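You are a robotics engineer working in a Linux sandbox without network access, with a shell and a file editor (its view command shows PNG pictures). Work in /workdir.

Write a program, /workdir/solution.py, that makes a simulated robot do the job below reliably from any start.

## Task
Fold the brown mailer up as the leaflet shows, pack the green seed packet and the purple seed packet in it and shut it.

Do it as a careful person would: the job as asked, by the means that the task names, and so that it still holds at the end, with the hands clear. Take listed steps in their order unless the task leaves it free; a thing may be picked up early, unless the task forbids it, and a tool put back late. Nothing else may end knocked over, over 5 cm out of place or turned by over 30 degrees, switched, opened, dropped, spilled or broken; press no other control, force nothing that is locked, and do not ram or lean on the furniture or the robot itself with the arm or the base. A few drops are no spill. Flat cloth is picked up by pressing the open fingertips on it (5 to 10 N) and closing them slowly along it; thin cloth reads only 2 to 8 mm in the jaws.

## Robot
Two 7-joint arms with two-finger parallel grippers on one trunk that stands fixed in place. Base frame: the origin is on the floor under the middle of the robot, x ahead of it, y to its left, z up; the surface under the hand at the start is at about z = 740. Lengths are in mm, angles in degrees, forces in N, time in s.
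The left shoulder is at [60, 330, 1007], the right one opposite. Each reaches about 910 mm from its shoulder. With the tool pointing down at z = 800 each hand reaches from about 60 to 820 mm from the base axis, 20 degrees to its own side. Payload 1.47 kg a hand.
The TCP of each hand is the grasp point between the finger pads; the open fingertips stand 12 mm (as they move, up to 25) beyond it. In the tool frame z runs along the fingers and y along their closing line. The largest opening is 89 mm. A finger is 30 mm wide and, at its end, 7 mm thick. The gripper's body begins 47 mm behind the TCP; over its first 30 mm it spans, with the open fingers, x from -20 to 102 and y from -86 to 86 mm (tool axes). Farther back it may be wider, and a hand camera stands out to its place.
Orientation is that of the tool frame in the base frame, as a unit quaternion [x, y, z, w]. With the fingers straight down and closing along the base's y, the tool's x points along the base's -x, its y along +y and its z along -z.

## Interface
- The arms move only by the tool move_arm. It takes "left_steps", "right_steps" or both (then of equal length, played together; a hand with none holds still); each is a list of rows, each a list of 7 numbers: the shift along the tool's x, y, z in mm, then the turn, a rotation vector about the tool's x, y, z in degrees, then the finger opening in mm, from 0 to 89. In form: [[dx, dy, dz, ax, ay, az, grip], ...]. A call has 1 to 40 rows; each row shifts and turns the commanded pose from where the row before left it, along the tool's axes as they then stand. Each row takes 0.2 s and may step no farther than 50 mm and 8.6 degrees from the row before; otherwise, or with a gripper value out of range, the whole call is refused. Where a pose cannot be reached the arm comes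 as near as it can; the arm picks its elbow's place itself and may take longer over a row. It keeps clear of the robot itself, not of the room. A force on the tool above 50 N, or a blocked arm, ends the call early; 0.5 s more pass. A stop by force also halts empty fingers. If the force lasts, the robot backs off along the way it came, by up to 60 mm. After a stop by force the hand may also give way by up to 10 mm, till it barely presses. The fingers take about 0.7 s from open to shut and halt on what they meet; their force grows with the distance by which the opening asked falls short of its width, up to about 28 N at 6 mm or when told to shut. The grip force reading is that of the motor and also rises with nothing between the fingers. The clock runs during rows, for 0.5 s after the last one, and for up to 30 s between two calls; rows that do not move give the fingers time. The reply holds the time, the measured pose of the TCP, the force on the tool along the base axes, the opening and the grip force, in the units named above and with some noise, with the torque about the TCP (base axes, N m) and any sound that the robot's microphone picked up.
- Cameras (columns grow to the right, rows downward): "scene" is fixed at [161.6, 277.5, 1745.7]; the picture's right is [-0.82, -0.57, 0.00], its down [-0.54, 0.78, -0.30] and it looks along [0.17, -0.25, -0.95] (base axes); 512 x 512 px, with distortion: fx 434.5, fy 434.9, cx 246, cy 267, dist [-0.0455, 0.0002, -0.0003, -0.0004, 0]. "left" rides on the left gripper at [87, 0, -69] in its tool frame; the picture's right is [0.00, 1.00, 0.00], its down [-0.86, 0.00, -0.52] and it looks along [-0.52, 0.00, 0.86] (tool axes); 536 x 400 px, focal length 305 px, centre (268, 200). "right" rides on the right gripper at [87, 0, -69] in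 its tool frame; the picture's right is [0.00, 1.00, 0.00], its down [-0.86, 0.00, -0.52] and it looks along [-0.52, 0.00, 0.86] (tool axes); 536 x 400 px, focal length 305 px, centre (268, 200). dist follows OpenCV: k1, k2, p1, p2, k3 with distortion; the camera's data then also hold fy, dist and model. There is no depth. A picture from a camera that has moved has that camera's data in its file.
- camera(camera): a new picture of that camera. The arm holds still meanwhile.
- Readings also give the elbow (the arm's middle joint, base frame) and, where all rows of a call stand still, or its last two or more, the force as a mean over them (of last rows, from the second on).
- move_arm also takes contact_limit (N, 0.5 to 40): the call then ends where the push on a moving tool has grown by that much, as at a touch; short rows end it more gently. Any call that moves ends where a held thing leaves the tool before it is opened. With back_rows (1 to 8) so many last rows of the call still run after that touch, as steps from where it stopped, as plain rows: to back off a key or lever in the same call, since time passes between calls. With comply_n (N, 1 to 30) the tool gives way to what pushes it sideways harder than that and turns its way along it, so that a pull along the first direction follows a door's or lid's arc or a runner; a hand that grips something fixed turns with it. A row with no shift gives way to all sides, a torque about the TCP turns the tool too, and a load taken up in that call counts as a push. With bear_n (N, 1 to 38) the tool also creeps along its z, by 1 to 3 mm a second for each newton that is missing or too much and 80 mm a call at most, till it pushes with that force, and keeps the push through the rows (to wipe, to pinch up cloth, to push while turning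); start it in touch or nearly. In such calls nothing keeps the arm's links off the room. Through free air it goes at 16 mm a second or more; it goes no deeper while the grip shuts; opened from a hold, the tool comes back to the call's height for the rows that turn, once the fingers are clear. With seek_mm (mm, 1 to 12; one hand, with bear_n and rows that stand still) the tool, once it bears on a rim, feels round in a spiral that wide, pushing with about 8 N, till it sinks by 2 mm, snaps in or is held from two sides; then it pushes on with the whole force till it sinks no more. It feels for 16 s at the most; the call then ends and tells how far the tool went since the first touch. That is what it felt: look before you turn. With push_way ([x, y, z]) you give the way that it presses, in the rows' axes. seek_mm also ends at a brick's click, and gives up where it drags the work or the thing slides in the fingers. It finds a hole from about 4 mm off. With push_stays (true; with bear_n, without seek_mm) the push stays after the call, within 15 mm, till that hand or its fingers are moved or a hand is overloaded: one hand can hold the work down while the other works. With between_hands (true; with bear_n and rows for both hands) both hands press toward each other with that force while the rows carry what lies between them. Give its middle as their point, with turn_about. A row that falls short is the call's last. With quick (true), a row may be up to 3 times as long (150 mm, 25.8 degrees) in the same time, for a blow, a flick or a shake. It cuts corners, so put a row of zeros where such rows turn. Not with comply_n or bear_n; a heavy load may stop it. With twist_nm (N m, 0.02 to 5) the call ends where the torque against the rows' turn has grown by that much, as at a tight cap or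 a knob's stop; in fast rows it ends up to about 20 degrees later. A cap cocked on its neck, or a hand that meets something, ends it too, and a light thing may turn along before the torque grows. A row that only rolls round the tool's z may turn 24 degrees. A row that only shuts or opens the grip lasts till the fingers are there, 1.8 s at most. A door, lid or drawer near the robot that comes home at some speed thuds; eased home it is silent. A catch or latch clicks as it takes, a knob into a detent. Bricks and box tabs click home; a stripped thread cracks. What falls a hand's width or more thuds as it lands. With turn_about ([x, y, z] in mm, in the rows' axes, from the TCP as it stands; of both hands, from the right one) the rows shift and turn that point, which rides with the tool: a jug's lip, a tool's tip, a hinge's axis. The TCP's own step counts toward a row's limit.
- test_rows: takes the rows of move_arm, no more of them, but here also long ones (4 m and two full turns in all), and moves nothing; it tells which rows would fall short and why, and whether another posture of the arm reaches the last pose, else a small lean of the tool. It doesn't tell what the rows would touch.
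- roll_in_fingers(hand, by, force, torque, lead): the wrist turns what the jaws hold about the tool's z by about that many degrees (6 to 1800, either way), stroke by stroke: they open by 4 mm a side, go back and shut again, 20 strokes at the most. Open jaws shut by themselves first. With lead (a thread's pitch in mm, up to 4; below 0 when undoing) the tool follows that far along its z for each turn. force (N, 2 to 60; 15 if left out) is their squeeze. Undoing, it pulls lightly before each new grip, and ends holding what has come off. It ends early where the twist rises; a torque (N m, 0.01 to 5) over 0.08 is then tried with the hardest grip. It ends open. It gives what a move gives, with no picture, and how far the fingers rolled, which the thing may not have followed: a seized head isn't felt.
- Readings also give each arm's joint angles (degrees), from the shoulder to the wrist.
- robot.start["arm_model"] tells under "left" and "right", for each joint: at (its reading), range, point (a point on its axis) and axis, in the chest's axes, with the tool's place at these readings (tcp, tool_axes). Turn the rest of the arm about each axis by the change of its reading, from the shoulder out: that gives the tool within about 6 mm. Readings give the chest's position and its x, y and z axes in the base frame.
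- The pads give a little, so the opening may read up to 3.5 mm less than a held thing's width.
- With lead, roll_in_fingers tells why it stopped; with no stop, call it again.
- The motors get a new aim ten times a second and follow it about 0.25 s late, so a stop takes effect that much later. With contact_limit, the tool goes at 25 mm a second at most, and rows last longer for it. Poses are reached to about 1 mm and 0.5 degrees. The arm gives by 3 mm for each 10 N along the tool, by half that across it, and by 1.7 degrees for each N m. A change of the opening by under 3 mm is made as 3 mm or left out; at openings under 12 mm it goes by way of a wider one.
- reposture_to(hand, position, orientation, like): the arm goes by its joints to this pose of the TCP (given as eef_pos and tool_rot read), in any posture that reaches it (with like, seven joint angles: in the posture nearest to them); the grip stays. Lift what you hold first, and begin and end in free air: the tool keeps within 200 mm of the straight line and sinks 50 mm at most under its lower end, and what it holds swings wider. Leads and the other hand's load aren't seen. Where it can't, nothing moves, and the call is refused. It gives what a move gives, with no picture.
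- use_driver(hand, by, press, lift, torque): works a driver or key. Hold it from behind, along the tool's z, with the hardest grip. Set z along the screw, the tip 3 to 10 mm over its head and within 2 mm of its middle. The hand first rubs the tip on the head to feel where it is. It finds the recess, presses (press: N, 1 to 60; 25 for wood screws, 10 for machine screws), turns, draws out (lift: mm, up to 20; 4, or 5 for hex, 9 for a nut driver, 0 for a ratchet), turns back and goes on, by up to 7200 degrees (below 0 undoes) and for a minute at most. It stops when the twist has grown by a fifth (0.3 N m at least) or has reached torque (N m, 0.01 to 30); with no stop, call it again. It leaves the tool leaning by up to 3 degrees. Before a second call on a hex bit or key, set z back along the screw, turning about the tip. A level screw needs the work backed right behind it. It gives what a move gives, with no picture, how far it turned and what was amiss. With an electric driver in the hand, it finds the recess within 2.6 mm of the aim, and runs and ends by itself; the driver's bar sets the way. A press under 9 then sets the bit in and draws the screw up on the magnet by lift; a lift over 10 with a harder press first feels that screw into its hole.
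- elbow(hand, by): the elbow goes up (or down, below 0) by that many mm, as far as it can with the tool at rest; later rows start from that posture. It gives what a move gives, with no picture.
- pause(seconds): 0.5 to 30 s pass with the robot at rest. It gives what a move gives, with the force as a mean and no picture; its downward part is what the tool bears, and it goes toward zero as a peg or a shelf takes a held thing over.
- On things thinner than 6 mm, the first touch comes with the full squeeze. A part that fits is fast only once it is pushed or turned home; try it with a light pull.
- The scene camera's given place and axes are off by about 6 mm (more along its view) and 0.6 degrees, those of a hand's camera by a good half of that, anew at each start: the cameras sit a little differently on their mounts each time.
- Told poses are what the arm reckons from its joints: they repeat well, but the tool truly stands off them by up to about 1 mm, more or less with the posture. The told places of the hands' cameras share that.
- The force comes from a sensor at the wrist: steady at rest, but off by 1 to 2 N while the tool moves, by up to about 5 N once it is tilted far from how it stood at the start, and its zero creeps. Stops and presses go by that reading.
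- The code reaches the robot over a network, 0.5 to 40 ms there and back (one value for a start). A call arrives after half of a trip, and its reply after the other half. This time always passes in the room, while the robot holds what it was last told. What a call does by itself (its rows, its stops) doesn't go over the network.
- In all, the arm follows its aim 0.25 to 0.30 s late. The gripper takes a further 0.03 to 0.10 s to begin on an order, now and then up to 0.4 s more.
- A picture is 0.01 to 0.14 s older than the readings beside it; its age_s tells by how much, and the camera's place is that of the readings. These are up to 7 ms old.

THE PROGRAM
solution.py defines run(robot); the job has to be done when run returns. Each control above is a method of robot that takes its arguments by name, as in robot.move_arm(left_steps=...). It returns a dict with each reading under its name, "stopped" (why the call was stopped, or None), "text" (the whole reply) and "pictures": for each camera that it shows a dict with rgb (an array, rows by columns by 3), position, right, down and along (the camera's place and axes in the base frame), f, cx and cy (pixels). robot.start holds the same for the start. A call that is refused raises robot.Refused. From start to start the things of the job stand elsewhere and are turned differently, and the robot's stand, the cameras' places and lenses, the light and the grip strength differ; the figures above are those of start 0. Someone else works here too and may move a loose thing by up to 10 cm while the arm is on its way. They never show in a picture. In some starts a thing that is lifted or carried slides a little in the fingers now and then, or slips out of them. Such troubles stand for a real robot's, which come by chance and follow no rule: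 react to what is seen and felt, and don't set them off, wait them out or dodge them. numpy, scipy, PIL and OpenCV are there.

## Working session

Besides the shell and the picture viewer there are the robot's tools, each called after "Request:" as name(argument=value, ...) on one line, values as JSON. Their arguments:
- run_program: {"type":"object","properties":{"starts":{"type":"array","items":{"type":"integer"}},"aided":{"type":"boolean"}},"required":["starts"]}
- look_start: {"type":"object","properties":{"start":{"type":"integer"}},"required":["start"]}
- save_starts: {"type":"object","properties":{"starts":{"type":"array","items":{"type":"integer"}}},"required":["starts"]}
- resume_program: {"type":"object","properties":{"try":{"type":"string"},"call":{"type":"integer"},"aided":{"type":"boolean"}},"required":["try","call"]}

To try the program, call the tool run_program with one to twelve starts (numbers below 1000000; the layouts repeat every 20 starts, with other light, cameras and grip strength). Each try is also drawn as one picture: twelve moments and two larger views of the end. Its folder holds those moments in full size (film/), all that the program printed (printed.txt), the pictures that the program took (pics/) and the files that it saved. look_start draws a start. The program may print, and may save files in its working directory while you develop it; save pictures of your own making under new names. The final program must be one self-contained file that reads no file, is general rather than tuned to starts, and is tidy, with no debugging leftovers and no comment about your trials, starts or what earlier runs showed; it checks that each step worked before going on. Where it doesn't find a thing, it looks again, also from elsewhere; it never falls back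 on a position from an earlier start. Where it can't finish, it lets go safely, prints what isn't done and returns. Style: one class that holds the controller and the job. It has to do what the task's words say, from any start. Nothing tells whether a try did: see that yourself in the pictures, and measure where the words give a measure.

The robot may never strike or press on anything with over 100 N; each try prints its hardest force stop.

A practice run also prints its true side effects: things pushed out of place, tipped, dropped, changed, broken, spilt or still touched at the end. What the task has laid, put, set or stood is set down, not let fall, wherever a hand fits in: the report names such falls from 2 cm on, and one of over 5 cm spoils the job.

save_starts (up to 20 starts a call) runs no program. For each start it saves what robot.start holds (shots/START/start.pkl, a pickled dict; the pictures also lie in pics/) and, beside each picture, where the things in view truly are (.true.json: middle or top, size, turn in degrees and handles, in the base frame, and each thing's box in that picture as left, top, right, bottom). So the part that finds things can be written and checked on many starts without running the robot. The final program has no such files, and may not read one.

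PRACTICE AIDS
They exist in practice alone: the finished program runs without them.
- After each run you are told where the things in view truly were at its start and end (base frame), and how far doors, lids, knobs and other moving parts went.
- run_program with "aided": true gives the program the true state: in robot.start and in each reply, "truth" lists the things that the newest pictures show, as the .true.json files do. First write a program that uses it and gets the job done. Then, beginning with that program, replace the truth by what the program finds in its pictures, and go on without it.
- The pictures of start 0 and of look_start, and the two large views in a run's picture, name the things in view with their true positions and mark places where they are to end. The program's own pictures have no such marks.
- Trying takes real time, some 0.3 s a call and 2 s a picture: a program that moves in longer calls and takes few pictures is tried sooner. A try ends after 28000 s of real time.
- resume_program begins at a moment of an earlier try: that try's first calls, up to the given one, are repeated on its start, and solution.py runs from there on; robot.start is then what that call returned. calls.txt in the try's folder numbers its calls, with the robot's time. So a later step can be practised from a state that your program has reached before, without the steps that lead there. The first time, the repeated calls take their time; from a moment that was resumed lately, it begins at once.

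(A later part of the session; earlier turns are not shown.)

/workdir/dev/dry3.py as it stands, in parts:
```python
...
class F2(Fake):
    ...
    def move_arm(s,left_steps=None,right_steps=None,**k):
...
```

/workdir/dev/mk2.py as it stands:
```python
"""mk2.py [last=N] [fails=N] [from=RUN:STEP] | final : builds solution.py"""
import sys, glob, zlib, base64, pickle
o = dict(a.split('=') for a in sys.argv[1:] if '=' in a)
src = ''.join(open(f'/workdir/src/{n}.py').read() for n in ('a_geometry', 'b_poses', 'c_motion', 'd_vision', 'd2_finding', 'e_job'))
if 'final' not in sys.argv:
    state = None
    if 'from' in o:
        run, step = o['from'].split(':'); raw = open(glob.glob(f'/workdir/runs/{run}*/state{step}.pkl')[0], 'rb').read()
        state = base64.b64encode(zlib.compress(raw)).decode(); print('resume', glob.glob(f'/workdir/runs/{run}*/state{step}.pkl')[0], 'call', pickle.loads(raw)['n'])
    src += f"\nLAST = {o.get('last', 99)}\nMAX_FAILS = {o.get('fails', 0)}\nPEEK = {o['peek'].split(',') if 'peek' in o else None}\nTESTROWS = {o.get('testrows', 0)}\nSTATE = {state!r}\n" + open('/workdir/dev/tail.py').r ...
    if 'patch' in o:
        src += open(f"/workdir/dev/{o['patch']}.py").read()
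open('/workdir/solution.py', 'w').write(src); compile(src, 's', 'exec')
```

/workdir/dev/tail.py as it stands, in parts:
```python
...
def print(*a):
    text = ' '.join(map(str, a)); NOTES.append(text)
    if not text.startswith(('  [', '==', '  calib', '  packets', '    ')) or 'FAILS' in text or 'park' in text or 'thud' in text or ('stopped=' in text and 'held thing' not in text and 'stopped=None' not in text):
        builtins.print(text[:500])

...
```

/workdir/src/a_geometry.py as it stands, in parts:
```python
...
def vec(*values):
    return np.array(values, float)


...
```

```bash
cd /workdir && sed -n 84,112p runs/091_start528/calls.txt | tr '\n' ';'; echo; grep -h "stopped" runs/0[5-8]*/notes.txt | grep -v "held thing" | grep "50 N\|passed its" | cut -c1-200 | head -20; grep -l "passed its limit" runs/*/printed.txt | wc -l; ls runs/*/printed.txt | wc -l; grep "passed its limit" runs/*/printed.txt | cut -c1-190 | tail -20
```

```text
84 107.4 s move_arm;85 109.1 s move_arm;86 109.8 s move_arm;87 110.6 s move_arm;88 110.7 s test_rows;89 115.2 s move_arm;90 116.1 s move_arm;91 117.9 s move_arm;92 118.7 s move_arm;93 119.4 s move_arm;94 120.1 s move_arm;95 120.8 s move_arm;96 121.6 s move_arm;97 123.3 s move_arm;98 124.7 s move_arm;99 125.4 s move_arm;100 126.1 s move_arm;101 127.5 s move_arm;102 127.6 s test_rows;103 132.2 s move_arm;104 132.3 s test_rows;105 137.0 s move_arm;106 138.0 s pause;107 138.0 s camera;108 138.2 s test_rows;109 142.9 s move_arm;110 143.9 s pause;111 143.9 s camera;112 144.9 s move_arm;
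  [54] lift_edge<<genexpr>: stopped=stopped in row 1 (left hand): the force on the tool passed its limit at 50 N (the readings are from after the stop); the commanded pose is now the measured one  
fold the front wall up: stopped in row 1 (left hand): the force on the tool passed its limit at 50 N (the readings are from after the stop); the commanded pose is now the measured one
  [496] travel<look<drag_tab_down<fold_side: stopped=stopped in row 6 (left hand): the force on the tool passed its limit at 50 N (the readings are from after the stop); the commanded pose is now the 
fold the second side: stopped in row 6 (left hand): the force on the tool passed its limit at 50 N (the readings are from after the stop); the commanded pose is now the measured one
  [200] lift_edge<<genexpr>: stopped=stopped in row 1 (left hand): the force on the tool passed its limit at 50 N (the readings are from after the stop); the commanded pose is now the measured one  
fold the front wall up: stopped in row 1 (left hand): the force on the tool passed its limit at 50 N (the readings are from after the stop); the commanded pose is now the measured one
  [54] exp<step: stopped=stopped in row 1 (left hand): the force on the tool passed its limit at 50 N (the readings are from after the stop); the commanded pose is now the measured one  
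stopped in row 1 (left hand): the force on the tool passed its limit at 50 N (the readings are from after the stop); the commanded pose is now the measured one
stopped in row 1 (left hand): the force on the tool passed its limit at 50 N (the readings are from after the stop); the commanded pose is now the measured one
  [97] lift_edge<<genexpr><fold_front: stopped=stopped in row 3 (left hand): the force on the tool passed its limit at 50 N (the readings are from after the stop); the commanded pose is now the measur
fold the front wall up: stopped in row 3 (left hand): the force on the tool passed its limit at 50 N (the readings are from after the stop); the commanded pose is now the measured one
11
161
runs/026_start7/printed.txt:281s l tip[ -0.1 155.9  49.4] e[ 7.6 14.8 16. ] F[0.3 1.6 1.2] w31.2 stopped in row 4 (left hand): the force on the tool passed its limit a
runs/026_start7/printed.txt:282s l tip[  1.9 159.1  49. ] e[ 9.3 13.9 15.7] F[ 0.8  0.6 -0.5] w0.0 stopped in row 3 (left hand): the force on the tool passed its limit a
runs/027_start7/printed.txt:272s l tip[ -0.9 254.8  68.3] e[10.1 20.4 53.3] F[ 1.5  7.7 24.5] w12.2 stopped in row 7 (left hand): the force on the tool passed its limit a
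runs/027_start7/printed.txt:276s l tip[ -3.6 238.8  73.5] e[ 7.3 42.8 58.2] F[ -2.2  -7.3 -21.5] w12.9 stopped in row 5 (left hand): the force on the tool passed its limit a
runs/027_start7/printed.txt:277s l tip[ -2.4 216.   70.1] e[ 8.3 29.9 37. ] F[ -1.5  -5.6 -20.6] w11.8 stopped in row 4 (left hand): the force on the tool passed its limit a
runs/027_start7/printed.txt:277s r tip[-49.5 -48.4  30.7] e[-0.9 -4.   2.3] F[-0.8 -0.3  3.8] w2.7 stopped in row 4 (left hand): the force on the tool passed its limit a
runs/059_start101/printed.txt:  [54] lift_edge<<genexpr>: stopped=stopped in row 1 (left hand): the force on the tool passed its limit at 50 N (the readings are from after the stop); the com
runs/059_start101/printed.txt:fold the front wall up: stopped in row 1 (left hand): the force on the tool passed its limit at 50 N (the readings are from after the stop); the commanded pose 
runs/059_start108/printed.txt:  [496] travel<look<drag_tab_down<fold_side: stopped=stopped in row 6 (left hand): the force on the tool passed its limit at 50 N (the readings are from after t
runs/059_start108/printed.txt:fold the second side: stopped in row 6 (left hand): the force on the tool passed its limit at 50 N (the readings are from after the stop); the commanded pose is
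runs/059_start115/printed.txt:  [200] lift_edge<<genexpr>: stopped=stopped in row 1 (left hand): the force on the tool passed its limit at 50 N (the readings are from after the stop); the co
runs/059_start115/printed.txt:fold the front wall up: stopped in row 1 (left hand): the force on the tool passed its limit at 50 N (the readings are from after the stop); the commanded pose 
runs/060_start101/printed.txt:  [54] exp<step: stopped=stopped in row 1 (left hand): the force on the tool passed its limit at 50 N (the readings are from after the stop); the commanded pose
runs/060_start101/printed.txt:stopped in row 1 (left hand): the force on the tool passed its limit at 50 N (the readings are from after the stop); the commanded pose is now the measured one
runs/060_start101/printed.txt:stopped in row 1 (left hand): the force on the tool passed its limit at 50 N (the readings are from after the stop); the commanded pose is now the measured one
runs/070_start113/printed.txt:  [97] lift_edge<<genexpr><fold_front: stopped=stopped in row 3 (left hand): the force on the tool passed its limit at 50 N (the readings are from after the sto
runs/070_start113/printed.txt:fold the front wall up: stopped in row 3 (left hand): the force on the tool passed its limit at 50 N (the readings are from after the stop); the commanded pose 
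runs/087_start322/printed.txt:fold the front wall up: stopped in row 1 (left hand): the force on the tool passed its limit at 50 N (the readings are from after the stop); the commanded pose 
runs/089_start322/printed.txt:stopped in row 1 (left hand): the force on the tool passed its limit at 50 N (the readings are from after the stop); the commanded pose is now the measured one
runs/091_start528/printed.txt:fold the front wall up: stopped in row 1 (left hand): the force on the tool passed its limit at 50 N (the readings are from after the stop); the commanded pose 
```

```bash
cd /workdir && grep -oh "passed its limit at [0-9]* N" runs/*/printed.txt | sort | uniq -c; for f in 059_start101:54 059_start115:200 070_start113:97; do d=${f%:*}; n=${f#*:}; echo $d; grep -E "^($((n-3))|$((n-2))|$((n-1))|$n) " runs/$d/log.txt | cut -c1-220; done; cat runs/060_start101/printed.txt | cut -c1-260 | head -40
```

```text
     14 passed its limit at 50 N
      1 passed its limit at 53 N
059_start101
51 73s lift_edge<<genexpr> l [388.1  50.3 761.2] w89.1 F[-3.8  1.6 22.5] | r [279.6  42.4 754.1] w88.9 F[-3.9 -0.1  3. ]  
52 74s lift_edge<<genexpr> l [388.4  50.2 761.2] w89.1 F[-3.3  1.5 22.5] | r [279.9  42.2 754.2] w89.1 F[-6.8  0.2  2.4]  
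53 74s lift_edge<<genexpr> l [388.6  50.2 761.2] w89.1 F[-2.5  1.3 21.7] | r [280.2  42.5 754.2] w89.1 F[-8.9  0.3  3.8]  
54 75s lift_edge<<genexpr> l [390.   50.8 761.8] w88.9 F[-0.1 -0.1  2.3] | r [280.6  42.7 754.3] w88.9 F[-0.2  0.3  0.3] stopped in row 1 (left hand): the force on the tool passed its limit at 50 N (the readings are from
059_start115
197 249s lift_edge<<genexpr> l [482.1  48.7 761.6] w89.3 F[-2.5  1.2 20. ] | r [380.2  17.5 754.4] w88.8 F[-2.2 -0.3  3.5]  
198 250s lift_edge<<genexpr> l [482.1  48.7 761.6] w89.3 F[-2.5  1.2 20.3] | r [380.3  17.6 754.4] w88.8 F[-4.2  0.8  2.2]  
199 251s lift_edge<<genexpr> l [482.1  48.7 761.6] w89.3 F[-2.3  1.  19.9] | r [380.5  17.7 754.2] w89.3 F[-7.8 -0.1  3.7]  
200 252s lift_edge<<genexpr> l [482.9  48.8 762.2] w88.8 F[-1.3  0.7  0. ] | r [381.2  17.5 754.5] w88.8 F[ 0.9 -0.2  1.2] stopped in row 1 (left hand): the force on the tool passed its limit at 50 N (the readings are fr
070_start113
94 121s lift_edge<<genexpr> l [408.9  74.7 761. ] w89.2 F[ 1.2  1.9 23.4] | r [308.6  35.8 753.8] w89.2 F[-12.6  -2.9   3.6]  
95 122s lift_edge<<genexpr> l [409.   74.7 761. ] w89.2 F[ 1.3  1.9 23.3] | r [308.7  35.8 753.8] w89.2 F[-12.5  -3.    3.7]  
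96 122s lift_edge<<genexpr> l [409.6  74.7 761. ] w89.2 F[ 1.9  1.8 23.1] | r [309.2  35.4 753.8] w89.2 F[-12.1  -2.4   1.8]  
97 123s lift_edge<<genexpr><fold_front l [411.8  75.  762. ] w88.8 F[1.1 1.5 4.3] | r [312.8  35.2 761.9] w88.8 F[-0.6 -0.3  0.2] stopped in row 3 (left hand): the force on the tool passed its limit at 50 N (the readings
== 1 exp call 53 t=0 cpu=0
  [54] exp<step: stopped=stopped in row 1 (left hand): the force on the tool passed its limit at 50 N (the readings are from after the stop); the commanded pose is now the measured one  
stopped in row 1 (left hand): the force on the tool passed its limit at 50 N (the readings are from after the stop); the commanded pose is now the measured one
time_s: 75.4
left_eef_pos: [389.4, 50.5, 762.1]
left_tool_rot: [0.925, -0.083, -0.37, -0.033]
left_wrist_force: [0.4, 0.4, 2.2]
left_wrist_torque: [-0.04, -0.02, 0.03]
left_width: 88.9
left_finger_force: 0.1
left_joint angles: [43.9, 43.8, -14.7, 93.3, 23.1, 87.6, 8.8]
left_elbow: [242.2, 173.1, 1183.0]
right_eef_pos: [281.4, 41.4, 754.0]
right_tool_rot: [0.77, 0.638, 0.012, 0.014]
right_wrist_force: [0.3, 0.0, 0.5]
right_wrist_torque: [-0.03, 0.03, 0.0]
right_width: 88.9
right_finger_force: 0.6
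right_joint angles: [57.0, 16.4, 2.5, 137.4, -6.1, 25.6, -14.4]
right_elbow: [131.1, -217.1, 1273.0]
right joints allow a turn about the tool's z of: [240.0, -200.0]
chest position: [0.0, 0.2, 1006.9]
chest axes: [[1.0, 0.0, -0.0001], [0.0, 1.0, 0.0], [0.0001, 0.0, 1.0]]
stops so far: 1, the hardest at 50 N
stopped in row 1 (left hand): the force on the tool passed its limit at 50 N (the readings are from after the stop); the commanded pose is now the measured one
0 [0.3 0.1 0.5] [0.3 0.5 2.2] [41.3 -0.2 22.1] [352.  58. -11.] 0 {}
1 [-0.3 -0.2  0.4] [0.6 0.7 1.7] [41.1 -0.4 22.1] [352.  57. -11.] 0 {}
2 [-0.4  0.1  0.1] [0.6 0.5 1.7] [41.1 -0.4 22.1] [352.  57. -11.] 0 {}
3 [-0.2  0.1  0.3] [0.3 0.4 2. ] [41.  -0.5 22.1] [352.  57. -11.] 0 {}
4 [-0.6 -0.1  0. ] [0.8 0.3 1.5] [41.2 -0.6 22.2] [352.  57. -11.] 0 {}
5 [-0.3 -0.2 -0.1] [ 0.5 -0.1  1.7] [41.2 -0.6 22.1] [352.  57. -11.] 0 {}
6 [-0.3  0.1  0.2] [0.2 0.  1.7] [41.2 -0.6 22.1] [352.  57. -11.] 0 {}
7 [-1.5  0.1 -0.1] [0.4 0.2 1.5] [41.2 -0.7 22.2] [353.  57. -11.] 0 {}
8 [-0.1  0.3 -0.2] [ 0.7 -0.3  1.5] [41.2 -0.7 22.2] [353.  57. -11.] 0 {}
9 [-0.3  0.1 -0.1] [ 0.5 -0.2  1.7] [41.2 -0.7 22.2] [353.  57. -11.] 0 {}
10 [-1.2 -0.5  0. ] [ 0.5 -0.   1.4] [41.2 -0.6 22.2] [353.  57. -11.] 0 {}
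11 [-1.1 -0.   0. ] [0.7 0.  1.4] [41.2 -0.6 22.2] [353.  57. -10.] 0 {}
12 [-1.2 -0.1  0. ] [ 0.6 -0.1  1.6] [41.2 -0.6 22.2] [354.  57. -11.] 0 {}
13 [-1.1  0.1 -0.2] [0.6 0.2 1.6] [41.2 -0.6 22.2] [354.  57. -11.] 0 {}
GAVE UP
```

```bash
cd /workdir && python dev/mk2.py last=2 fails=3
```

```text
(no output)
```

Request:
run_program(starts=[549,570,635], aided=true)

```text
start 549: the program ran to its end; ended at 358 s after 234 calls; force stops 0; side effects: seed box front is still touched; picture: runs/093_start549/film.png
truly, at the start (base frame, mm): brown mailer middle [308.0, 130.0, 741.0], turned -78.0 degrees; seed packet middle [331.0, -199.0, 749.0], turned -78.0 degrees; brown mailer inside top [312.0, 131.0, 743.0], turned -78.0 degrees; seed packet middle [490.0, -77.0, 749.0], turned 168.0 degrees; brown mailer left back ear middle [365.0, 240.0, 741.0], turned to 0.0 degrees (shut 90.0, open 0.0); brown mailer left lid wing middle [444.0, 249.0, 741.0], turned to 0.0 degrees (shut 90.0, open 0.0); brown mailer back wall middle [386.0, 146.0, 741.0], turned to -0.0 degrees (shut 90.0, open 0.0); brown mailer lid middle [463.0, 162.0, 741.0], turned to -0.0 degrees (shut 90.0, open 0.0); divider middle [395.0, 411.0, 789.0], turned 0.0 degrees; brown mailer left outer wall middle [286.0, 237.0, 741.0], turned to -0.0 degrees (shut 90.0, open 0.0); drive brush middle [436.0, -273.0, 769.0], turned -90.0 degrees; brown mailer left wall top middle [280.0, 270.0, 741.0], turned to -0.0 degrees (shut 90.0, open 0.0); brown mailer tuck flap middle [535.0, 177.0, 741.0], turned to -0.0 degrees (shut 90.0, open 0.0); brown mailer left inner wall middle [273.0, 303.0, 741.0], turned to -0.0 degrees (shut 90.0, open 0.0); brown mailer right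 inner wall middle [344.0, -42.0, 741.0], turned to -0.0 degrees (shut 90.0, open 0.0); brown mailer right lid wing middle [480.0, 75.0, 741.0], turned to 0.0 degrees (shut 90.0, open 0.0)
truly, at the end (base frame, mm): brown mailer middle [356.0, 131.0, 741.0], turned -80.0 degrees; seed packet middle [331.0, -199.0, 749.0], turned -78.0 degrees; brown mailer inside top [360.0, 132.0, 743.0], turned -80.0 degrees; seed packet middle [490.0, -77.0, 749.0], turned 168.0 degrees; brown mailer front wall middle [308.0, 123.0, 772.0], turned to 89.9 degrees (shut 90.0, open 0.0); brown mailer left front ear middle [282.0, 214.0, 770.0], turned to -25.1 degrees (shut 90.0, open 0.0); brown mailer right inner wall middle [387.0, -42.0, 742.0], turned to 0.2 degrees (shut 90.0, open 0.0); brown mailer right wall top middle [381.0, -9.0, 742.0], turned to -0.2 degrees (shut 90.0, open 0.0); brown mailer right outer wall middle [375.0, 24.0, 742.0], turned to 0.0 degrees (shut 90.0, open 0.0); brown mailer left outer wall middle [337.0, 239.0, 742.0], turned to 0.2 degrees (shut 90.0, open 0.0); brown mailer right back ear middle [428.0, 47.0, 770.0], turned to -10.8 degrees (shut 90.0, open 0.0); brown mailer right front ear middle [315.0, 28.0, 770.0], turned to -25.6 degrees (shut 90.0, open 0.0); brown mailer right lid wing middle [428.0, 53.0, 849.0], turned to 1.2 degrees (shut 90.0, open 0.0); brown mailer back wall middle [407.0, 140.0, 772.0], turned to 85.2 degrees (shut 90.0, open 0.0); brown mailer left back ear middle [394.0, 235.0, 770.0], turned to -10.8 degrees (shut 90.0, open 0.0); brown mailer left wall top middle [331.0, 272.0, 742.0], turned to 0.4 degrees (shut 90.0, open 0.0)
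truly, parts that move: brown mailer left back ear turns from 90 (shut) to 0 (open) degrees: 0 at the start, -24.7 to 0.2 on the way, -10.8 at the end; brown mailer left lid wing turns from 90 (shut) to 0 (open) degrees: 0 at the start, 0 to 1.4 on the way, 1.4 at the end; brown mailer back wall turns from 90 (shut) to 0 (open) degrees: -0 at the start, -0 to 146.8 on the way, 85.2 at the end; brown mailer lid turns from 90 (shut) to 0 (open) degrees: -0 at the start, -1 to 1.4 on the way, 0.9 at the end; brown mailer left outer wall turns from 90 (shut) to 0 (open) degrees: -0 at the start, -0 to 0.5 on the way, 0.2 at the end; brown mailer left wall top turns from 90 (shut) to 0 (open) degrees: -0 at the start, -0 to 0.6 on the way, 0.4 at the end; brown mailer tuck flap turns from 90 (shut) to 0 (open) degrees: -0 at the start, -0 to -0 on the way, -0 at the end; brown mailer left inner wall turns from 90 (shut) to 0 (open) degrees: -0 at the start, -0 to -0 on the way, -0 at the end

start 570: the program ran to its end; ended at 403 s after 279 calls; force stops 0; side effects: seed box front is still touched; picture: runs/093_start570/film.png
truly, at the start (base frame, mm): brown mailer middle [436.0, 16.0, 741.0], turned -103.0 degrees; seed packet middle [452.0, -254.0, 749.0], turned 145.0 degrees; brown mailer inside top [440.0, 15.0, 743.0], turned -103.0 degrees; seed packet middle [622.0, -222.0, 749.0], turned 75.0 degrees; brown mailer left outer wall middle [461.0, 122.0, 741.0], turned to -0.0 degrees (shut 90.0, open 0.0); brown mailer left wall top middle [468.0, 155.0, 741.0], turned to -0.0 degrees (shut 90.0, open 0.0); brown mailer left front ear middle [382.0, 128.0, 741.0], turned to -0.0 degrees (shut 90.0, open 0.0); brown mailer left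 back ear middle [534.0, 92.0, 741.0], turned to 0.0 degrees (shut 90.0, open 0.0); brown mailer left inner wall middle [476.0, 188.0, 741.0], turned to -0.0 degrees (shut 90.0, open 0.0); brown mailer front wall middle [359.0, 34.0, 741.0], turned to 0.0 degrees (shut 90.0, open 0.0); brown mailer back wall middle [513.0, -2.0, 741.0], turned to -0.0 degrees (shut 90.0, open 0.0); divider middle [495.0, 311.0, 789.0], turned 0.0 degrees; brown mailer left lid wing middle [609.0, 67.0, 741.0], turned to 0.0 degrees (shut 90.0, open 0.0); brown mailer lid middle [589.0, -20.0, 741.0], turned to -0.0 degrees (shut 90.0, open 0.0); brown mailer right outer wall middle [411.0, -90.0, 741.0], turned to -0.0 degrees (shut 90.0, open 0.0); brown mailer right front ear middle [338.0, -60.0, 741.0], turned to -0.0 degrees (shut 90.0, open 0.0)
truly, at the end (base frame, mm): brown mailer middle [448.0, 40.0, 741.0], turned -90.0 degrees; seed packet middle [452.0, -254.0, 749.0], turned 145.0 degrees; brown mailer inside top [452.0, 40.0, 743.0], turned -90.0 degrees; seed packet middle [622.0, -222.0, 749.0], turned 75.0 degrees; brown mailer front wall middle [399.0, 40.0, 772.0], turned to 89.4 degrees (shut 90.0, open 0.0); brown mailer left front ear middle [389.0, 134.0, 770.0], turned to -26.4 degrees (shut 90.0, open 0.0); brown mailer right inner wall middle [450.0, -135.0, 742.0], turned to 0.2 degrees (shut 90.0, open 0.0); brown mailer right wall top middle [449.0, -102.0, 742.0], turned to -0.2 degrees (shut 90.0, open 0.0); brown mailer right outer wall middle [449.0, -69.0, 742.0], turned to 0.0 degrees (shut 90.0, open 0.0); brown mailer right front ear middle [390.0, -54.0, 770.0], turned to -26.8 degrees (shut 90.0, open 0.0); brown mailer left outer wall middle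 [447.0, 149.0, 742.0], turned to 0.0 degrees (shut 90.0, open 0.0); brown mailer right back ear middle [504.0, -55.0, 770.0], turned to -11.0 degrees (shut 90.0, open 0.0); brown mailer right lid wing middle [504.0, -48.0, 850.0], turned to 0.8 degrees (shut 90.0, open 0.0); brown mailer back wall middle [499.0, 41.0, 772.0], turned to 86.0 degrees (shut 90.0, open 0.0); brown mailer left back ear middle [503.0, 137.0, 770.0], turned to -11.0 degrees (shut 90.0, open 0.0); brown mailer left wall top middle [447.0, 183.0, 742.0], turned to 0.2 degrees (shut 90.0, open 0.0)
truly, parts that move: brown mailer left outer wall turns from 90 (shut) to 0 (open) degrees: -0 at the start, -0 to 0.6 on the way, 0 at the end; brown mailer left wall top turns from 90 (shut) to 0 (open) degrees: -0 at the start, -0 to 0.3 on the way, 0.2 at the end; brown mailer left front ear turns from 90 (shut) to 0 (open) degrees: -0 at the start, -49.5 to -0 on the way, -26.4 at the end; brown mailer left back ear turns from 90 (shut) to 0 (open) degrees: 0 at the start, -25.1 to 0.2 on the way, -11 at the end; brown mailer left inner wall turns from 90 (shut) to 0 (open) degrees: -0 at the start, -0 to -0 on the way, -0 at the end; brown mailer front wall turns from 90 (shut) to 0 (open) degrees: 0 at the start, 0 to 152.2 on the way, 89.4 at the end; brown mailer back wall turns from 90 (shut) to 0 (open) degrees: -0 at the start, -0 to 146.9 on the way, 86 at the end; brown mailer left lid wing turns from 90 (shut) to 0 (open) degrees: 0 at the start, 0 to 1.4 on the way, 1.4 at the end
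fold the front wall up: the right hand finds no free way

start 635: the program ran to its end; ended at 521 s after 356 calls; force stops 0; side effects: seed box front is still touched; picture: runs/093_start635/film.png
truly, at the start (base frame, mm): brown mailer middle [470.0, 44.0, 741.0], turned -29.0 degrees; seed packet middle [634.0, -220.0, 749.0], turned 38.0 degrees; brown mailer inside top [472.0, 48.0, 743.0], turned -29.0 degrees; seed packet middle [344.0, -164.0, 749.0], turned 121.0 degrees; splash guard middle [366.0, -690.0, 790.0], turned -90.0 degrees; brown mailer left back ear middle [424.0, 159.0, 741.0], turned to 0.0 degrees (shut 90.0, open 0.0); brown mailer back wall middle [509.0, 114.0, 741.0], turned to -0.0 degrees (shut 90.0, open 0.0); brown mailer left outer wall middle [375.0, 97.0, 741.0], turned to -0.0 degrees (shut 90.0, open 0.0); bearing keeper middle [307.0, -556.0, 758.0], turned 0.0 degrees; bearing keeper middle [359.0, -556.0, 758.0], turned 0.0 degrees; brown mailer left wall top middle [345.0, 114.0, 741.0], turned to -0.0 degrees (shut 90.0, open 0.0); fittings board middle [335.0, -668.0, 752.0], turned -90.0 degrees; brown mailer left lid wing middle [469.0, 225.0, 741.0], turned to 0.0 degrees (shut 90.0, open 0.0); brown mailer lid middle [547.0, 182.0, 741.0], turned to -0.0 degrees (shut 90.0, open 0.0); brown mailer left front ear middle [348.0, 23.0, 741.0], turned to -0.0 degrees (shut 90.0, open 0.0); brown mailer front wall middle [431.0, -25.0, 741.0], turned to 0.0 degrees (shut 90.0, open 0.0)
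truly, at the end (base frame, mm): brown mailer middle [449.0, 54.0, 742.0], turned -80.0 degrees; brown mailer inside top [453.0, 55.0, 743.0], turned -80.0 degrees; seed packet middle [344.0, -164.0, 749.0], turned 121.0 degrees; brown mailer front wall middle [401.0, 46.0, 772.0], turned to 89.9 degrees (shut 90.0, open 0.0); brown mailer left front ear middle [374.0, 136.0, 770.0], turned to -26.7 degrees (shut 90.0, open 0.0); brown mailer right inner wall middle [481.0, -119.0, 742.0], turned to 0.2 degrees (shut 90.0, open 0.0); brown mailer right wall top middle [475.0, -86.0, 742.0], turned to -0.2 degrees (shut 90.0, open 0.0); brown mailer right outer wall middle [469.0, -53.0, 742.0], turned to 0.0 degrees (shut 90.0, open 0.0); brown mailer right front ear middle [408.0, -49.0, 771.0], turned to -27.0 degrees (shut 90.0, open 0.0); brown mailer left outer wall middle [429.0, 162.0, 742.0], turned to 0.1 degrees (shut 90.0, open 0.0); brown mailer right back ear middle [521.0, -30.0, 770.0], turned to -11.6 degrees (shut 90.0, open 0.0); brown mailer right lid wing middle [519.0, -23.0, 850.0], turned to 1.0 degrees (shut 90.0, open 0.0); brown mailer back wall middle [499.0, 64.0, 772.0], turned to 86.0 degrees (shut 90.0, open 0.0); brown mailer left back ear middle [486.0, 159.0, 770.0], turned to -11.6 degrees (shut 90.0, open 0.0); brown mailer left wall top middle [423.0, 195.0, 742.0], turned to 0.4 degrees (shut 90.0, open 0.0); brown mailer left lid wing middle [487.0, 152.0, 849.0], turned to 1.4 degrees (shut 90.0, open 0.0)
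truly, parts that move: brown mailer left back ear turns from 90 (shut) to 0 (open) degrees: 0 at the start, -26.2 to 0.1 on the way, -11.6 at the end; brown mailer back wall turns from 90 (shut) to 0 (open) degrees: -0 at the start, -0 to 147.3 on the way, 86 at the end; brown mailer left outer wall turns from 90 (shut) to 0 (open) degrees: -0 at the start, -0 to 0.5 on the way, 0.1 at the end; brown mailer left wall top turns from 90 (shut) to 0 (open) degrees: -0 at the start, -0 to 0.6 on the way, 0.4 at the end; brown mailer left lid wing turns from 90 (shut) to 0 (open) degrees: 0 at the start, 0 to 1.4 on the way, 1.4 at the end; brown mailer lid turns from 90 (shut) to 0 (open) degrees: -0 at the start, -1 to 1.3 on the way, 1 at the end; brown mailer left front ear turns from 90 (shut) to 0 (open) degrees: -0 at the start, -49.7 to 0.1 on the way, -26.7 at the end; brown mailer front wall turns from 90 (shut) to 0 (open) degrees: 0 at the start, 0 to 152.2 on the way, 89.9 at the end
fold the front wall up: the right hand finds no free way
```

```bash
cd /workdir && for s in 570 635; do echo == $s; sed -n 1,32p runs/093_start$s/notes.txt | cut -c1-240; done; echo; grep -n "hold<\|hold \|bear<hold" runs/093_start549/log.txt | sed -n 1,60p | cut -c1-170 | tail -22
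```

```text
== 570
== 0 find the mailer call 0 t=0 cpu=0
  calibrated table 740.0 [ 0.2 -1.3 -5.8  0.  -0.6  0.5] [-3.   3.2 -5.1 -0.1  0.1  0.3] q=0.98 at [435.8  15.9 -13.1] err [-0.2 -0.1 -0.1] 
  packets {'green': array([ 450.6, -255.3,   54.2]), 'purple': array([ 619.2, -222.2,  165.4])} white {'left': array([1., 1., 1.]), 'right': array([1. , 1.1, 1. ])}
== 1 fold the front wall up call 39 t=57 cpu=3
  [45] l sees q=0.91 at [433.2  16.9 -13. ] err [-2.8  0.9  0. ] 
  [53] held at height -0.5
  [58] r sees q=0.96 at [435.9  15.6 -13.2] err [-0.1 -0.4 -0.2] 
fold the front wall up: the right hand finds no free way
     travel:929 < fold_front:1596 [58]
  [66] r sees q=0.97 at [436.4  15.9 -13.2] err [-0.6 -0.1 -0.2] FW=0/-0
  [66] bring [436.4  15.9 -13.2] -> [460.  40.   0.] by ['left', 'right']
  [70] l sees q=0.84 at [437.4  15.6 -12.5] err [ 0.4 -0.4  0.5] 
  [76] held at height -0.4
  [84] held at height -0.2
  [96] l sees q=0.98 at [454.9  34.   -4.2] err [-0.1  0.  -0.2] 
  [96] bring [454.9  34.   -4.2] -> [460.  40.   0.] by ['left', 'right']
  [100] l sees q=0.90 at [455.5  33.9  -3.7] err [ 0.5 -0.1  0.3] 
  [104] held at height -0.2
  [112] held at height -0.4
  [123] l sees q=0.98 at [459.5  37.5  -1.7] err [-0.5 -0.5  0.3] 
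  [127] l sees q=0.92 at [456.2  38.3  -1.2] err [-3.8  0.3  0.8] 
  [135] held at height -0.4
  [140] r sees q=0.97 at [460.2  37.   -1.7] err [ 0.2 -0.   0.3] 
  [158] r sees q=0.96 at [463.8  36.6  -1.1] err [-0.2 -0.4 -0.1] 
  [173] r sees q=0.94 at [463.6  37.2  -1.3] err [-0.4  0.2 -0.3] FW=91/91 LFE=-14/-27
== 2 fold the back wall up call 180 t=259 cpu=9
  [186] l sees q=0.97 at [461.1  37.7  -1.3] err [ 0.1 -0.3 -0.3] FW=92/91 BW=0/0
  [186] bring [461.1  37.7  -1.3] -> [445.  40.   0.] by ['left']
  [190] l sees q=0.86 at [460.7  36.2  -1.1] err [-0.3 -1.8 -0.1] 
  [204] r sees q=0.95 at [446.   39.7   0.7] err [-1.  -0.3 -0.3] 
  [208] r sees q=0.95 at [446.4  39.6   0.6] err [-0.6 -0.4 -0.4] 
  [218] held at height -1.8
== 635
== 0 find the mailer call 0 t=0 cpu=0
  calibrated table 740.0 [ 2.8  1.2 -0.8 -0.4 -0.2  0.1] [-0.8  0.  -0.4 -0.2 -0.  -0. ] q=0.97 at [469.8  44.5  60.9] err [-0.2  0.5 -0.1] 
  packets {'green': array([ 632.5, -220.2,  128.1]), 'purple': array([ 343.7, -165. ,   31. ])} white {'left': array([1. , 0.9, 0.9]), 'right': array([1., 1., 1.])}
== 1 fold the front wall up call 39 t=58 cpu=4
  [39] bring [469.8  44.5  60.9] -> [445.  25.  10.] by ['left', 'right']
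  [43] l sees q=0.91 at [470.7  45.3  61.3] err [0.7 1.3 0.3] 
  [49] held at height -0.2
  [60] held at height -0.3
  [74] l sees q=0.98 at [465.1  30.   28.8] err [ 0.1  1.  -0.2] 
  [74] bring [465.1  30.   28.8] -> [445.  25.  10.] by ['left', 'right']
  [78] l sees q=0.91 at [465.4  29.8  29.3] err [0.4 0.8 0.3] 
  [82] held at height -0.2
  [89] held at height -0.3
  [105] l sees q=0.95 at [459.6  29.   23.1] err [0.6 1.  0.1] 
  [105] bring [459.6  29.   23.1] -> [445.  25.  10.] by ['left', 'right']
  [109] l sees q=0.92 at [459.9  28.4  23.5] err [0.9 0.4 0.5] 
  [115] held at height -0.1
  [123] held at height -0.1
  [134] l sees q=0.97 at [453.5  26.2  16.7] err [ 0.5  1.2 -0.3] 
  [134] bring [453.5  26.2  16.7] -> [445.  25.  10.] by ['left', 'right']
  [138] l sees q=0.93 at [453.4  26.   17. ] err [0.4 1.  0. ] 
  [142] held at height -0.3
  [149] held at height -0.5
  [159] l sees q=0.97 at [449.8  25.5  13.7] err [ 0.8  1.5 -0.3] 
fold the front wall up: the right hand finds no free way
     travel:929 < hover:1489 < hold:1502 < hold:2350 < fold_front:1587 [161]
  [168] r sees q=0.97 at [450.   23.   13.8] err [ 1.  -1.  -0.2] FW=0/0
  [168] bring [450.   23.   13.8] -> [445.  55.   0.] by ['left', 'right']
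  [173] l sees q=0.93 at [450.1  24.7  14.1] err [1.1 0.7 0.1] 
  [177] held at height -0.2
  [185] held at height -0.4
  [197] l sees q=0.98 at [446.7  50.8   3.5] err [0.7 0.8 0.5] 

25:42 61s travel<hover<hold l [287.1 234.3 822.3] w0.0 F[0.2 0.1 0.1] | r [389.3 108.4 966.4] w0.0 F[ 0.1  0.2 -0.2]  
26:43 63s straighten<travel<hover<hold<hold l [287.8 233.  822.2] w0.0 F[0.2 0.1 0.1] | r [389.4 108.3 966.4] w0.0 F[ 0.6  0.5 -0.2]  
28:46 65s hold<hold l [286.9 233.6 782.7] w0.0 F[0.1 0.2 0.1] | r [389.3 108.3 966.4] w0.0 F[ 0.1  0.3 -0.2]  
29:47 67s hold<hold l [286.9 234.  767.9] w0.0 F[-0.2  0.1  0.8] | r [389.4 108.3 966.5] w0.0 F[0.1 0.2 0. ] stopped in row 6 (left hand): the force on the tool changed b
33:52 74s travel<hover<hold l [287.2 233.9 767.6] w0.0 F[-1.5  1.3  8.3] | r [329.9  28.  822.4] w0.0 F[ 0.5  0.4 -0.3]  
34:53 75s hold<hold l [287.3 233.9 767.6] w0.0 F[-1.5  0.8  8.4] | r [329.9  28.3 781.8] w0.0 F[ 0.2  0.3 -0.2]  
35:54 77s hold<hold l [287.2 233.9 767.9] w0.0 F[-0.3  0.5  1.1] | r [330.2  27.9 767.5] w0.0 F[0.  0.1 0.5] stopped in row 6 (right hand): the force on the tool changed 
49:72 104s travel<hover<hold l [359.1 136.5 816.8] w88.9 F[0.2 0.5 0.2] | r [ 331.7 -420.3 1069.4] w0.0 F[ 0.1  0.2 -0.3]  
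51:75 106s hold<hold l [357.8 136.3 777.1] w88.9 F[-0.2  0.5  0.2] | r [ 331.6 -420.3 1069.4] w0.0 F[ 0.2  0.  -0.3]  
52:76 108s hold<hold l [358.6 136.5 762.5] w88.9 F[0.6 0.7 1.3] | r [ 331.7 -420.3 1069.4] w0.0 F[ 0.2  0.2 -0.2] stopped in row 6 (left hand): the force on the tool chan
124:168 253s travel<hover<hold l [299.9 167.1 791.2] w2.9 F[0.6 0.  7.4] | r [443.5  96.  826.2] w0.0 F[-0.4  0.  -0.4]  
125:169 254s hold<hold l [299.9 167.  791.1] w2.9 F[-0.2 -0.4  6.5] | r [444.1  96.  786.9] w0.0 F[0.2 0.2 0.3]  
126:170 256s hold<hold l [299.6 167.3 791.1] w2.9 F[1.  0.4 1.1] | r [445.   96.2 771.1] w0.0 F[-0.6  0.2  1.5] stopped in row 6 (right hand): the force on the tool chang
142:189 286s travel<hover<hold l [298.7 166.7 792.8] w2.9 F[0.3 0.7 4.2] | r [383.  -26.6 821.6] w60.1 F[ 0.   0.1 -0.1]  
143:190 287s hold<hold l [298.7 166.7 792.8] w2.9 F[0.9 0.  3.3] | r [384.6 -26.1 781.1] w60.1 F[-0.1  0.4  0.2]  
144:191 289s hold<hold l [297.9 166.9 792.6] w2.9 F[0.1 0.2 0.2] | r [384.4 -26.3 766.8] w60.1 F[-0.1 -0.1  0.7] stopped in row 6 (right hand): the force on the tool chan
```

```bash
cd /workdir && sed -n 135,260p runs/091_start549/calls.txt | awk '{printf "%s:%s:%s ", $1,$2,substr($4,1,3)}'; echo; ls runs/091_start549/pics/*.png | xargs -n1 basename | tr '\n' ' ' | cut -c1-700; echo; sed -n '/== 2/,$p' runs/093_start549/notes.txt | cut -c1-200; sed -n 108,160p runs/093_start549/log.txt | cut -c1-150
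```

```text
135:205.0:cam 136:208.1:mov 137:209.4:mov 138:211.2:mov 139:212.0:mov 140:212.8:mov 141:212.9:tes 142:217.5:mov 143:218.3:mov 144:220.1:mov 145:220.8:mov 146:221.6:mov 147:222.4:mov 148:222.5:tes 149:227.3:mov 150:228.3:pau 151:228.4:cam 152:228.6:tes 153:231.3:mov 154:234.4:mov 155:235.6:mov 156:237.4:mov 157:238.1:mov 158:240.1:mov 159:241.5:mov 160:242.3:mov 161:243.1:mov 162:243.9:mov 163:244.6:mov 164:245.4:mov 165:246.2:mov 166:247.0:mov 167:247.8:mov 168:247.9:tes 169:250.6:mov 170:251.7:pau 171:251.7:cam 172:251.9:tes 173:256.7:mov 174:257.7:mov 175:259.5:mov 176:260.2:mov 177:261.0:mov 178:261.8:mov 179:262.6:mov 180:263.4:mov 181:270.1:mov 182:273.5:mov 183:274.3:mov 184:275.1:mov 185:275.9:mov 186:276.6:mov 187:277.4:mov 188:278.8:mov 189:280.7:mov 190:280.9:tes 191:286.0:mov 192:287.1:pau 193:287.1:cam 194:287.4:tes 195:290.2:mov 196:291.2:mov 197:292.9:mov 198:293.7:mov 199:294.5:mov 200:295.2:mov 201:296.0:mov 202:296.8:mov 203:297.6:mov 204:298.4:mov 205:299.9:mov 206:301.3:mov 207:301.4:tes 208:304.2:mov 209:305.2:pau 210:305.3:cam 211:305.5:tes 212:308.5:mov 213:309.5:mov 214:315.5:mov 215:316.3:mov 216:317.0:mov 217:317.8:mov 218:333.4:pau 219:336.7:mov 220:337.0:tes 221:340.8:mov 222:341.8:pau 223:341.9:cam 224:342.2:tes 225:345.0:mov 226:348.0:mov 227:348.8:mov 228:350.4:mov 229:351.2:mov 230:352.0:mov 231:352.7:mov 232:353.5:mov 233:354.3:mov 234:355.1:mov 235:355.9:mov 236:356.6:mov 237:358.2:mov 238:358.2:tes 239:360.4:mov 240:360.4:tes 241:361.6:mov 242:363.3:mov 243:363.5:tes 244:368.1:mov 245:368.2:tes 246:370.9:mov 247:372.0:pau 248:372.0:cam 249:373.4:tes 250:377.6:mov 251:378.6:pau 252:378.6:cam 253:381.8:mov 254:383.1:mov 255:384.9:mov 256:385.7:mov 257:386.4:mov 258:387.2:mov 259:388.0:mov 260:388.8:mov 
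000_left.png 000_right.png 000_scene.png 009_right.png 012_right.png 017_left.png 020_left.png 028_left.png 034_left.png 043_right.png 048_right.png 054_left.png 088_left.png 093_left.png 106_right.png 127_right.png 144_right.png 157_left.png 162_right.png 179_left.png 201_right.png 225_right.png 243_left.png 258_left.png 285_right.png 289_left.png 305_right.png 323_left.png 338_left.png 373_right.png 377_right.png 394_right.png 404_right.png 420_left.png 439_left.png 453_left.png 468_right.png 472_right.png 490_right.png 531_right.png 544_right.png 549_right.png 554_right.png 565_right.png 579_right.png 595_left.png 599_left.png 614_left.png 656_left.png 671_left.png 679_left.png 688_left.p

== 2 fold the back wall up call 122 t=186 cpu=7
  [128] l sees q=0.96 at [324.7 130.2  11. ] err [-0.3 -0.8  0. ] FW=91/91 BW=0/0
  [128] bring [324.7 130.2  11. ] -> [355. 130.  10.] by ['right']
  [132] r sees q=0.85 at [324.2 132.7  10.7] err [-0.8  1.7 -0.3] 
  [149] l sees q=0.96 at [354.8 130.4  10.1] err [-0.2 -0.6  0.1] 
  [166] r sees q=0.94 at [355.8 131.3   9.8] err [ 0.8  1.3 -0.2] 
  [175] held at height -1.7
  [187] r sees q=0.94 at [355.7 132.6   9.9] err [ 0.7  1.6 -0.1] tilt 1 BW=35/31 L=-5/-1
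  [197] held at height -0.8
  [204] l sees q=0.93 at [355.2 131.2  10.2] err [0.2 0.2 0.2] 
  [217] l sees q=0.91 at [355.2 130.8  10.3] err [ 0.2 -0.2  0.3] RBE=-7/-11 BW=88/87
  [230] bear: stopped=stopped in row 1 (right hand): the held thing left the tool; the commanded pose is now the measured one  
147 226s travel<look<bring l [336.2 174.3 978.6] w0.0 F[0.2 0.  0.2] | r [315.3  76.2 791.4] w2.9 F[-1.2 -0.5  8.7]  
148 228s snap<snap<glance<glance<look l [336.2 174.5 978.6] w0.0 F[-0.1  0.4  0.3] | r [315.2  76.2 791.4] w2.9 F[-1.2 -1.4  9.5]  
151 230s travel<hover<pinch l [295.7 183.3 851.4] w40.0 F[ 0.4  0.3 -0.1] | r [315.3  76.3 791.4] w2.9 F[-0.7 -0.1  8.5]  
152 234s ease<pinch l [298.5 167.1 791.1] w40.0 F[ 0.3  0.1 -0.5] | r [315.3  76.3 791.4] w2.9 F[-1.4 -0.6 10.2]  
153 234s pinch<fold_back l [298.5 167.1 791.5] w14.1 F[ 0.2  0.1 -0.3] | r [315.5  76.4 791.3] w2.9 F[-0.7  0.1  8.6]  
154 236s set_grip<pinch<fold_back l [298.8 167.3 791.4] w3.3 F[2.1 1.5 0.1] | r [315.   76.4 791.1] w2.9 F[-1.4  0.4  7.1]  
155 237s let_go l [298.7 167.1 791.4] w3.3 F[ 2.  -0.1  0.5] | r [314.8  76.2 791.1] w2.9 F[-1.4  1.5  5.3]  
156 239s set_grip<let_go<pinch l [298.5 167.1 791.4] w2.9 F[ 0.1  0.3 -0.2] | r [314.7  76.  791.1] w29.9 F[0.  0.4 0.1]  
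157 240s let_go l [298.5 167.1 791.5] w2.9 F[ 0.5  0.3 -0.1] | r [318.2  58.1 853.7] w29.9 F[0.1 0.5 0. ]  
158 241s bear l [299.4 166.9 791.2] w2.9 F[-2.1  3.3 10.5] | r [318.3  58.5 853.7] w29.9 F[ 0.   0.1 -0.5]  
159 242s bear l [299.1 167.1 791.2] w2.9 F[1.1 0.3 3.8] | r [318.3  58.4 853.6] w29.9 F[ 0.1  0.3 -0.7]  
160 243s bear l [298.9 167.3 791.2] w2.9 F[0.  1.3 5.9] | r [318.3  58.4 853.7] w29.9 F[ 0.1  0.3 -0.3]  
161 244s bear l [299.3 167.1 791.2] w2.9 F[-0.8  0.5  9.6] | r [318.2  58.4 853.7] w29.9 F[ 0.1  0.4 -0.3]  
162 244s bear l [299.7 167.  791.2] w2.9 F[ 0.  -0.5  7.6] | r [318.3  58.5 853.7] w29.9 F[ 0.3  0.9 -0.4]  
164 247s travel<look<fold_back l [299.9 167.  791.2] w2.9 F[ 0.6 -1.   6.5] | r [353.1  81.5 977.8] w0.0 F[-0.4  0.2  0. ]  
165 248s snap<snap<glance<glance<look l [299.9 167.  791.1] w2.9 F[ 0.2 -0.3  7.6] | r [353.   81.6 978. ] w0.0 F[-0.4  0.1 -0.2]  
168 253s travel<hover<hold l [299.9 167.1 791.2] w2.9 F[0.6 0.  7.4] | r [443.5  96.  826.2] w0.0 F[-0.4  0.  -0.4]  
169 254s hold<hold l [299.9 167.  791.1] w2.9 F[-0.2 -0.4  6.5] | r [444.1  96.  786.9] w0.0 F[0.2 0.2 0.3]  
170 256s hold<hold l [299.6 167.3 791.1] w2.9 F[1.  0.4 1.1] | r [445.   96.2 771.1] w0.0 F[-0.6  0.2  1.5] stopped in row 6 (right hand): the force o
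171 257s after_stop l [299.5 167.3 791.1] w3.3 F[ 1.4 -0.4  4.7] | r [445.1  96.1 771.2] w0.0 F[-0.1  0.8  0.9]  
172 258s bear l [299.4 167.2 791. ] w2.9 F[-0.2  1.4  6.8] | r [444.8  96.1 770.1] w0.0 F[-0.5 -1.1  6.7]  
173 258s bear l [299.3 167.2 790.9] w2.9 F[0.9 0.5 6.4] | r [444.8  96.1 769.8] w0.0 F[-1.4 -1.9 10.2]  
174 259s bear l [299.3 167.2 790.9] w2.9 F[ 0.7 -0.1  4.6] | r [444.8  96.1 769.7] w0.0 F[-3.  -3.7 14.3]  
175 260s bear l [299.3 167.2 790.9] w2.9 F[0.3 0.7 4.4] | r [444.8  96.  769.6] w0.0 F[-3.6 -3.8 17.8]  
176 267s fold_back l [439.2 190.7 877.5] w4.4 F[-11.3   3.1   4.8] | r [451.4  94.7 769.3] w0.0 F[10.   1.5 11.1]  
177 270s fold_back l [323.8 170.3 840.7] w3.3 F[ 4.9 -1.7 -2.8] | r [446.4  95.9 770.2] w0.0 F[-1.6 -3.1 17. ]  
178 271s bear l [323.3 169.9 840.5] w3.3 F[ 3.2 -1.6 -0.9] | r [446.1  95.9 770.5] w0.0 F[ 1.3  0.7 10.7]  
179 272s bear l [323.2 170.  840.6] w3.3 F[ 2.8 -2.1 -0.8] | r [445.8  96.2 770.7] w0.0 F[1.2 1.8 8.5]  
180 273s bear l [323.1 170.  840.6] w3.3 F[ 2.6 -1.7 -0.6] | r [445.8  96.4 770.8] w0.0 F[1.  0.7 7.5]  
181 274s bear l [322.7 170.1 840.4] w3.3 F[ 2.  -1.6 -0.5] | r [445.4  96.5 771. ] w0.0 F[1.1 1.4 5.8]  
182 275s let_go l [322.1 170.7 839.6] w2.9 F[0.5 0.4 0. ] | r [443.2  94.1 811.9] w0.0 F[-0.1  0.2 -0.1]  
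183 277s fold_back l [299.2 166.7 793. ] w2.9 F[0.6 0.8 2.8] | r [443.   94.2 811.5] w0.0 F[-0.2  0.3  0.1]  
185 282s travel<look<fold_back l [298.8 166.7 792.7] w2.9 F[1.2 0.1 3.1] | r [351.9  81.6 977.5] w0.0 F[ 0.3 -0.2  0. ]  
186 283s snap<snap<glance<glance<look l [298.8 166.7 792.7] w2.9 F[1.3 0.2 3.5] | r [351.7  81.7 977.6] w0.0 F[-0.2  0.  -0.2]  
189 286s travel<hover<hold l [298.7 166.7 792.8] w2.9 F[0.3 0.7 4.2] | r [383.  -26.6 821.6] w60.1 F[ 0.   0.1 -0.1]  
190 287s hold<hold l [298.7 166.7 792.8] w2.9 F[0.9 0.  3.3] | r [384.6 -26.1 781.1] w60.1 F[-0.1  0.4  0.2]  
191 289s hold<hold l [297.9 166.9 792.6] w2.9 F[0.1 0.2 0.2] | r [384.4 -26.3 766.8] w60.1 F[-0.1 -0.1  0.7] stopped in row 6 (right hand): the force 
192 290s after_stop l [299.7 166.7 792.9] w3.3 F[-0.3  0.5  2.9] | r [384.4 -26.3 766.8] w60.5 F[0.2 0.  0.3]  
193 291s bear l [299.3 166.4 793.1] w3.3 F[0.  0.6 3.3] | r [385.  -26.  766.3] w61.2 F[-1.7 -2.   7.7]  
194 292s bear l [299.3 166.4 793.1] w3.3 F[-0.1  0.6  3.3] | r [385.3 -25.9 765.9] w62.0 F[-2.3 -3.  15.1]  
195 292s bear l [299.3 166.4 793.1] w3.3 F[0.2 0.5 2.8] | r [385.5 -26.1 765.2] w63.1 F[-4.  -2.6 21. ]  
196 293s bear l [299.3 166.4 793.1] w3.3 F[0.2 0.6 3. ] | r [385.3 -26.1 765.2] w62.7 F[-3.  -1.8 20.9]  
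197 294s bear l [299.3 166.4 793.1] w3.3 F[0.4 0.5 3.1] | r [385.1 -26.1 764.9] w63.6 F[-4.1 -2.6 24.7]  
198 295s let_go l [299.5 166.2 794.3] w2.9 F[ 1.3 -3.1  0.1] | r [385.2 -26.1 764.8] w63.6 F[-3.9 -3.1 24.8]  
199 296s set_grip<let_go<fold_back l [298.7 167.1 793.1] w29.9 F[ 0.5  0.2 -0.4] | r [385.2 -26.1 764.9] w63.6 F[-4.1 -2.4 24.7]  
200 298s let_go l [295.7 184.7 858.1] w29.9 F[ 0.5  0.  -0.3] | r [385.2 -26.1 764.8] w63.6 F[-4.  -2.6 25. ]  
202 301s travel<look<fold_back l [337.9 176.7 978.3] w0.0 F[ 0.4 -0.1  0.3] | r [385.2 -26.1 764.8] w63.6 F[-4.  -2.2 24.7]  
203 302s snap<snap<glance<glance<look l [337.8 176.7 978.4] w0.0 F[0.1 0.2 0.2] | r [385.2 -26.  764.8] w63.6 F[-4.  -2.7 24.4]  
206 305s travel<fold_back l [529.  315.2 813.5] w0.0 F[0.2 0.3 0.1] | r [385.2 -26.  764.8] w63.6 F[-3.9 -2.6 24.8]  
207 306s fold_back l [539.5 260.6 803.8] w0.0 F[0.4 0.2 0.3] | r [385.2 -26.  764.8] w63.6 F[-3.6 -2.3 24.3]  
208 312s fold_back l [385.6 135.8 797.2] w0.0 F[1.7 0.6 3.1] | r [385.1 -26.  764.8] w63.6 F[-3.8 -2.4 24.5]  
209 313s drive_home<fold_back l [383.7 135.4 794.6] w0.0 F[3.9 1.2 6.9] | r [385.1 -26.  764.8] w63.6 F[-3.9 -2.7 24.6]  
210 314s drive_home<fold_back l [382.3 135.1 792.9] w0.0 F[ 3.   2.5 10.9] | r [385.1 -26.  764.8] w63.6 F[-3.6 -2.6 24.6]  
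```

```bash
cd /workdir && cat src/a_geometry.py src/b_poses.py > solution.py && cat >> solution.py <<'E'

def run(robot):
    np.set_printoptions(precision=1, suppress=True)
    r = robot.start
    show = lambda r: print(r['time_s'], vec(*r['left_eef_pos']), vec(*r['left_wrist_force']), r['left_width'], r['left_finger_force'], vec(*r['right_eef_pos']), vec(*r['right_wrist_force']), r['stopped'])
    show(r)
    zero = 0.0
    for _ in range(8):
        miss = 8 - (r['left_wrist_force'][2] - zero)
        axes = Rotation.from_quat(r['left_tool_rot']).as_matrix()
        r = robot.move_arm(left_steps=[[*map(float, axes.T @ vec(0, 0, np.clip(-0.28 * miss, -4, 4))), 0, 0, 0, 0]])
        show(r)
E
```

```text
(no output)
```

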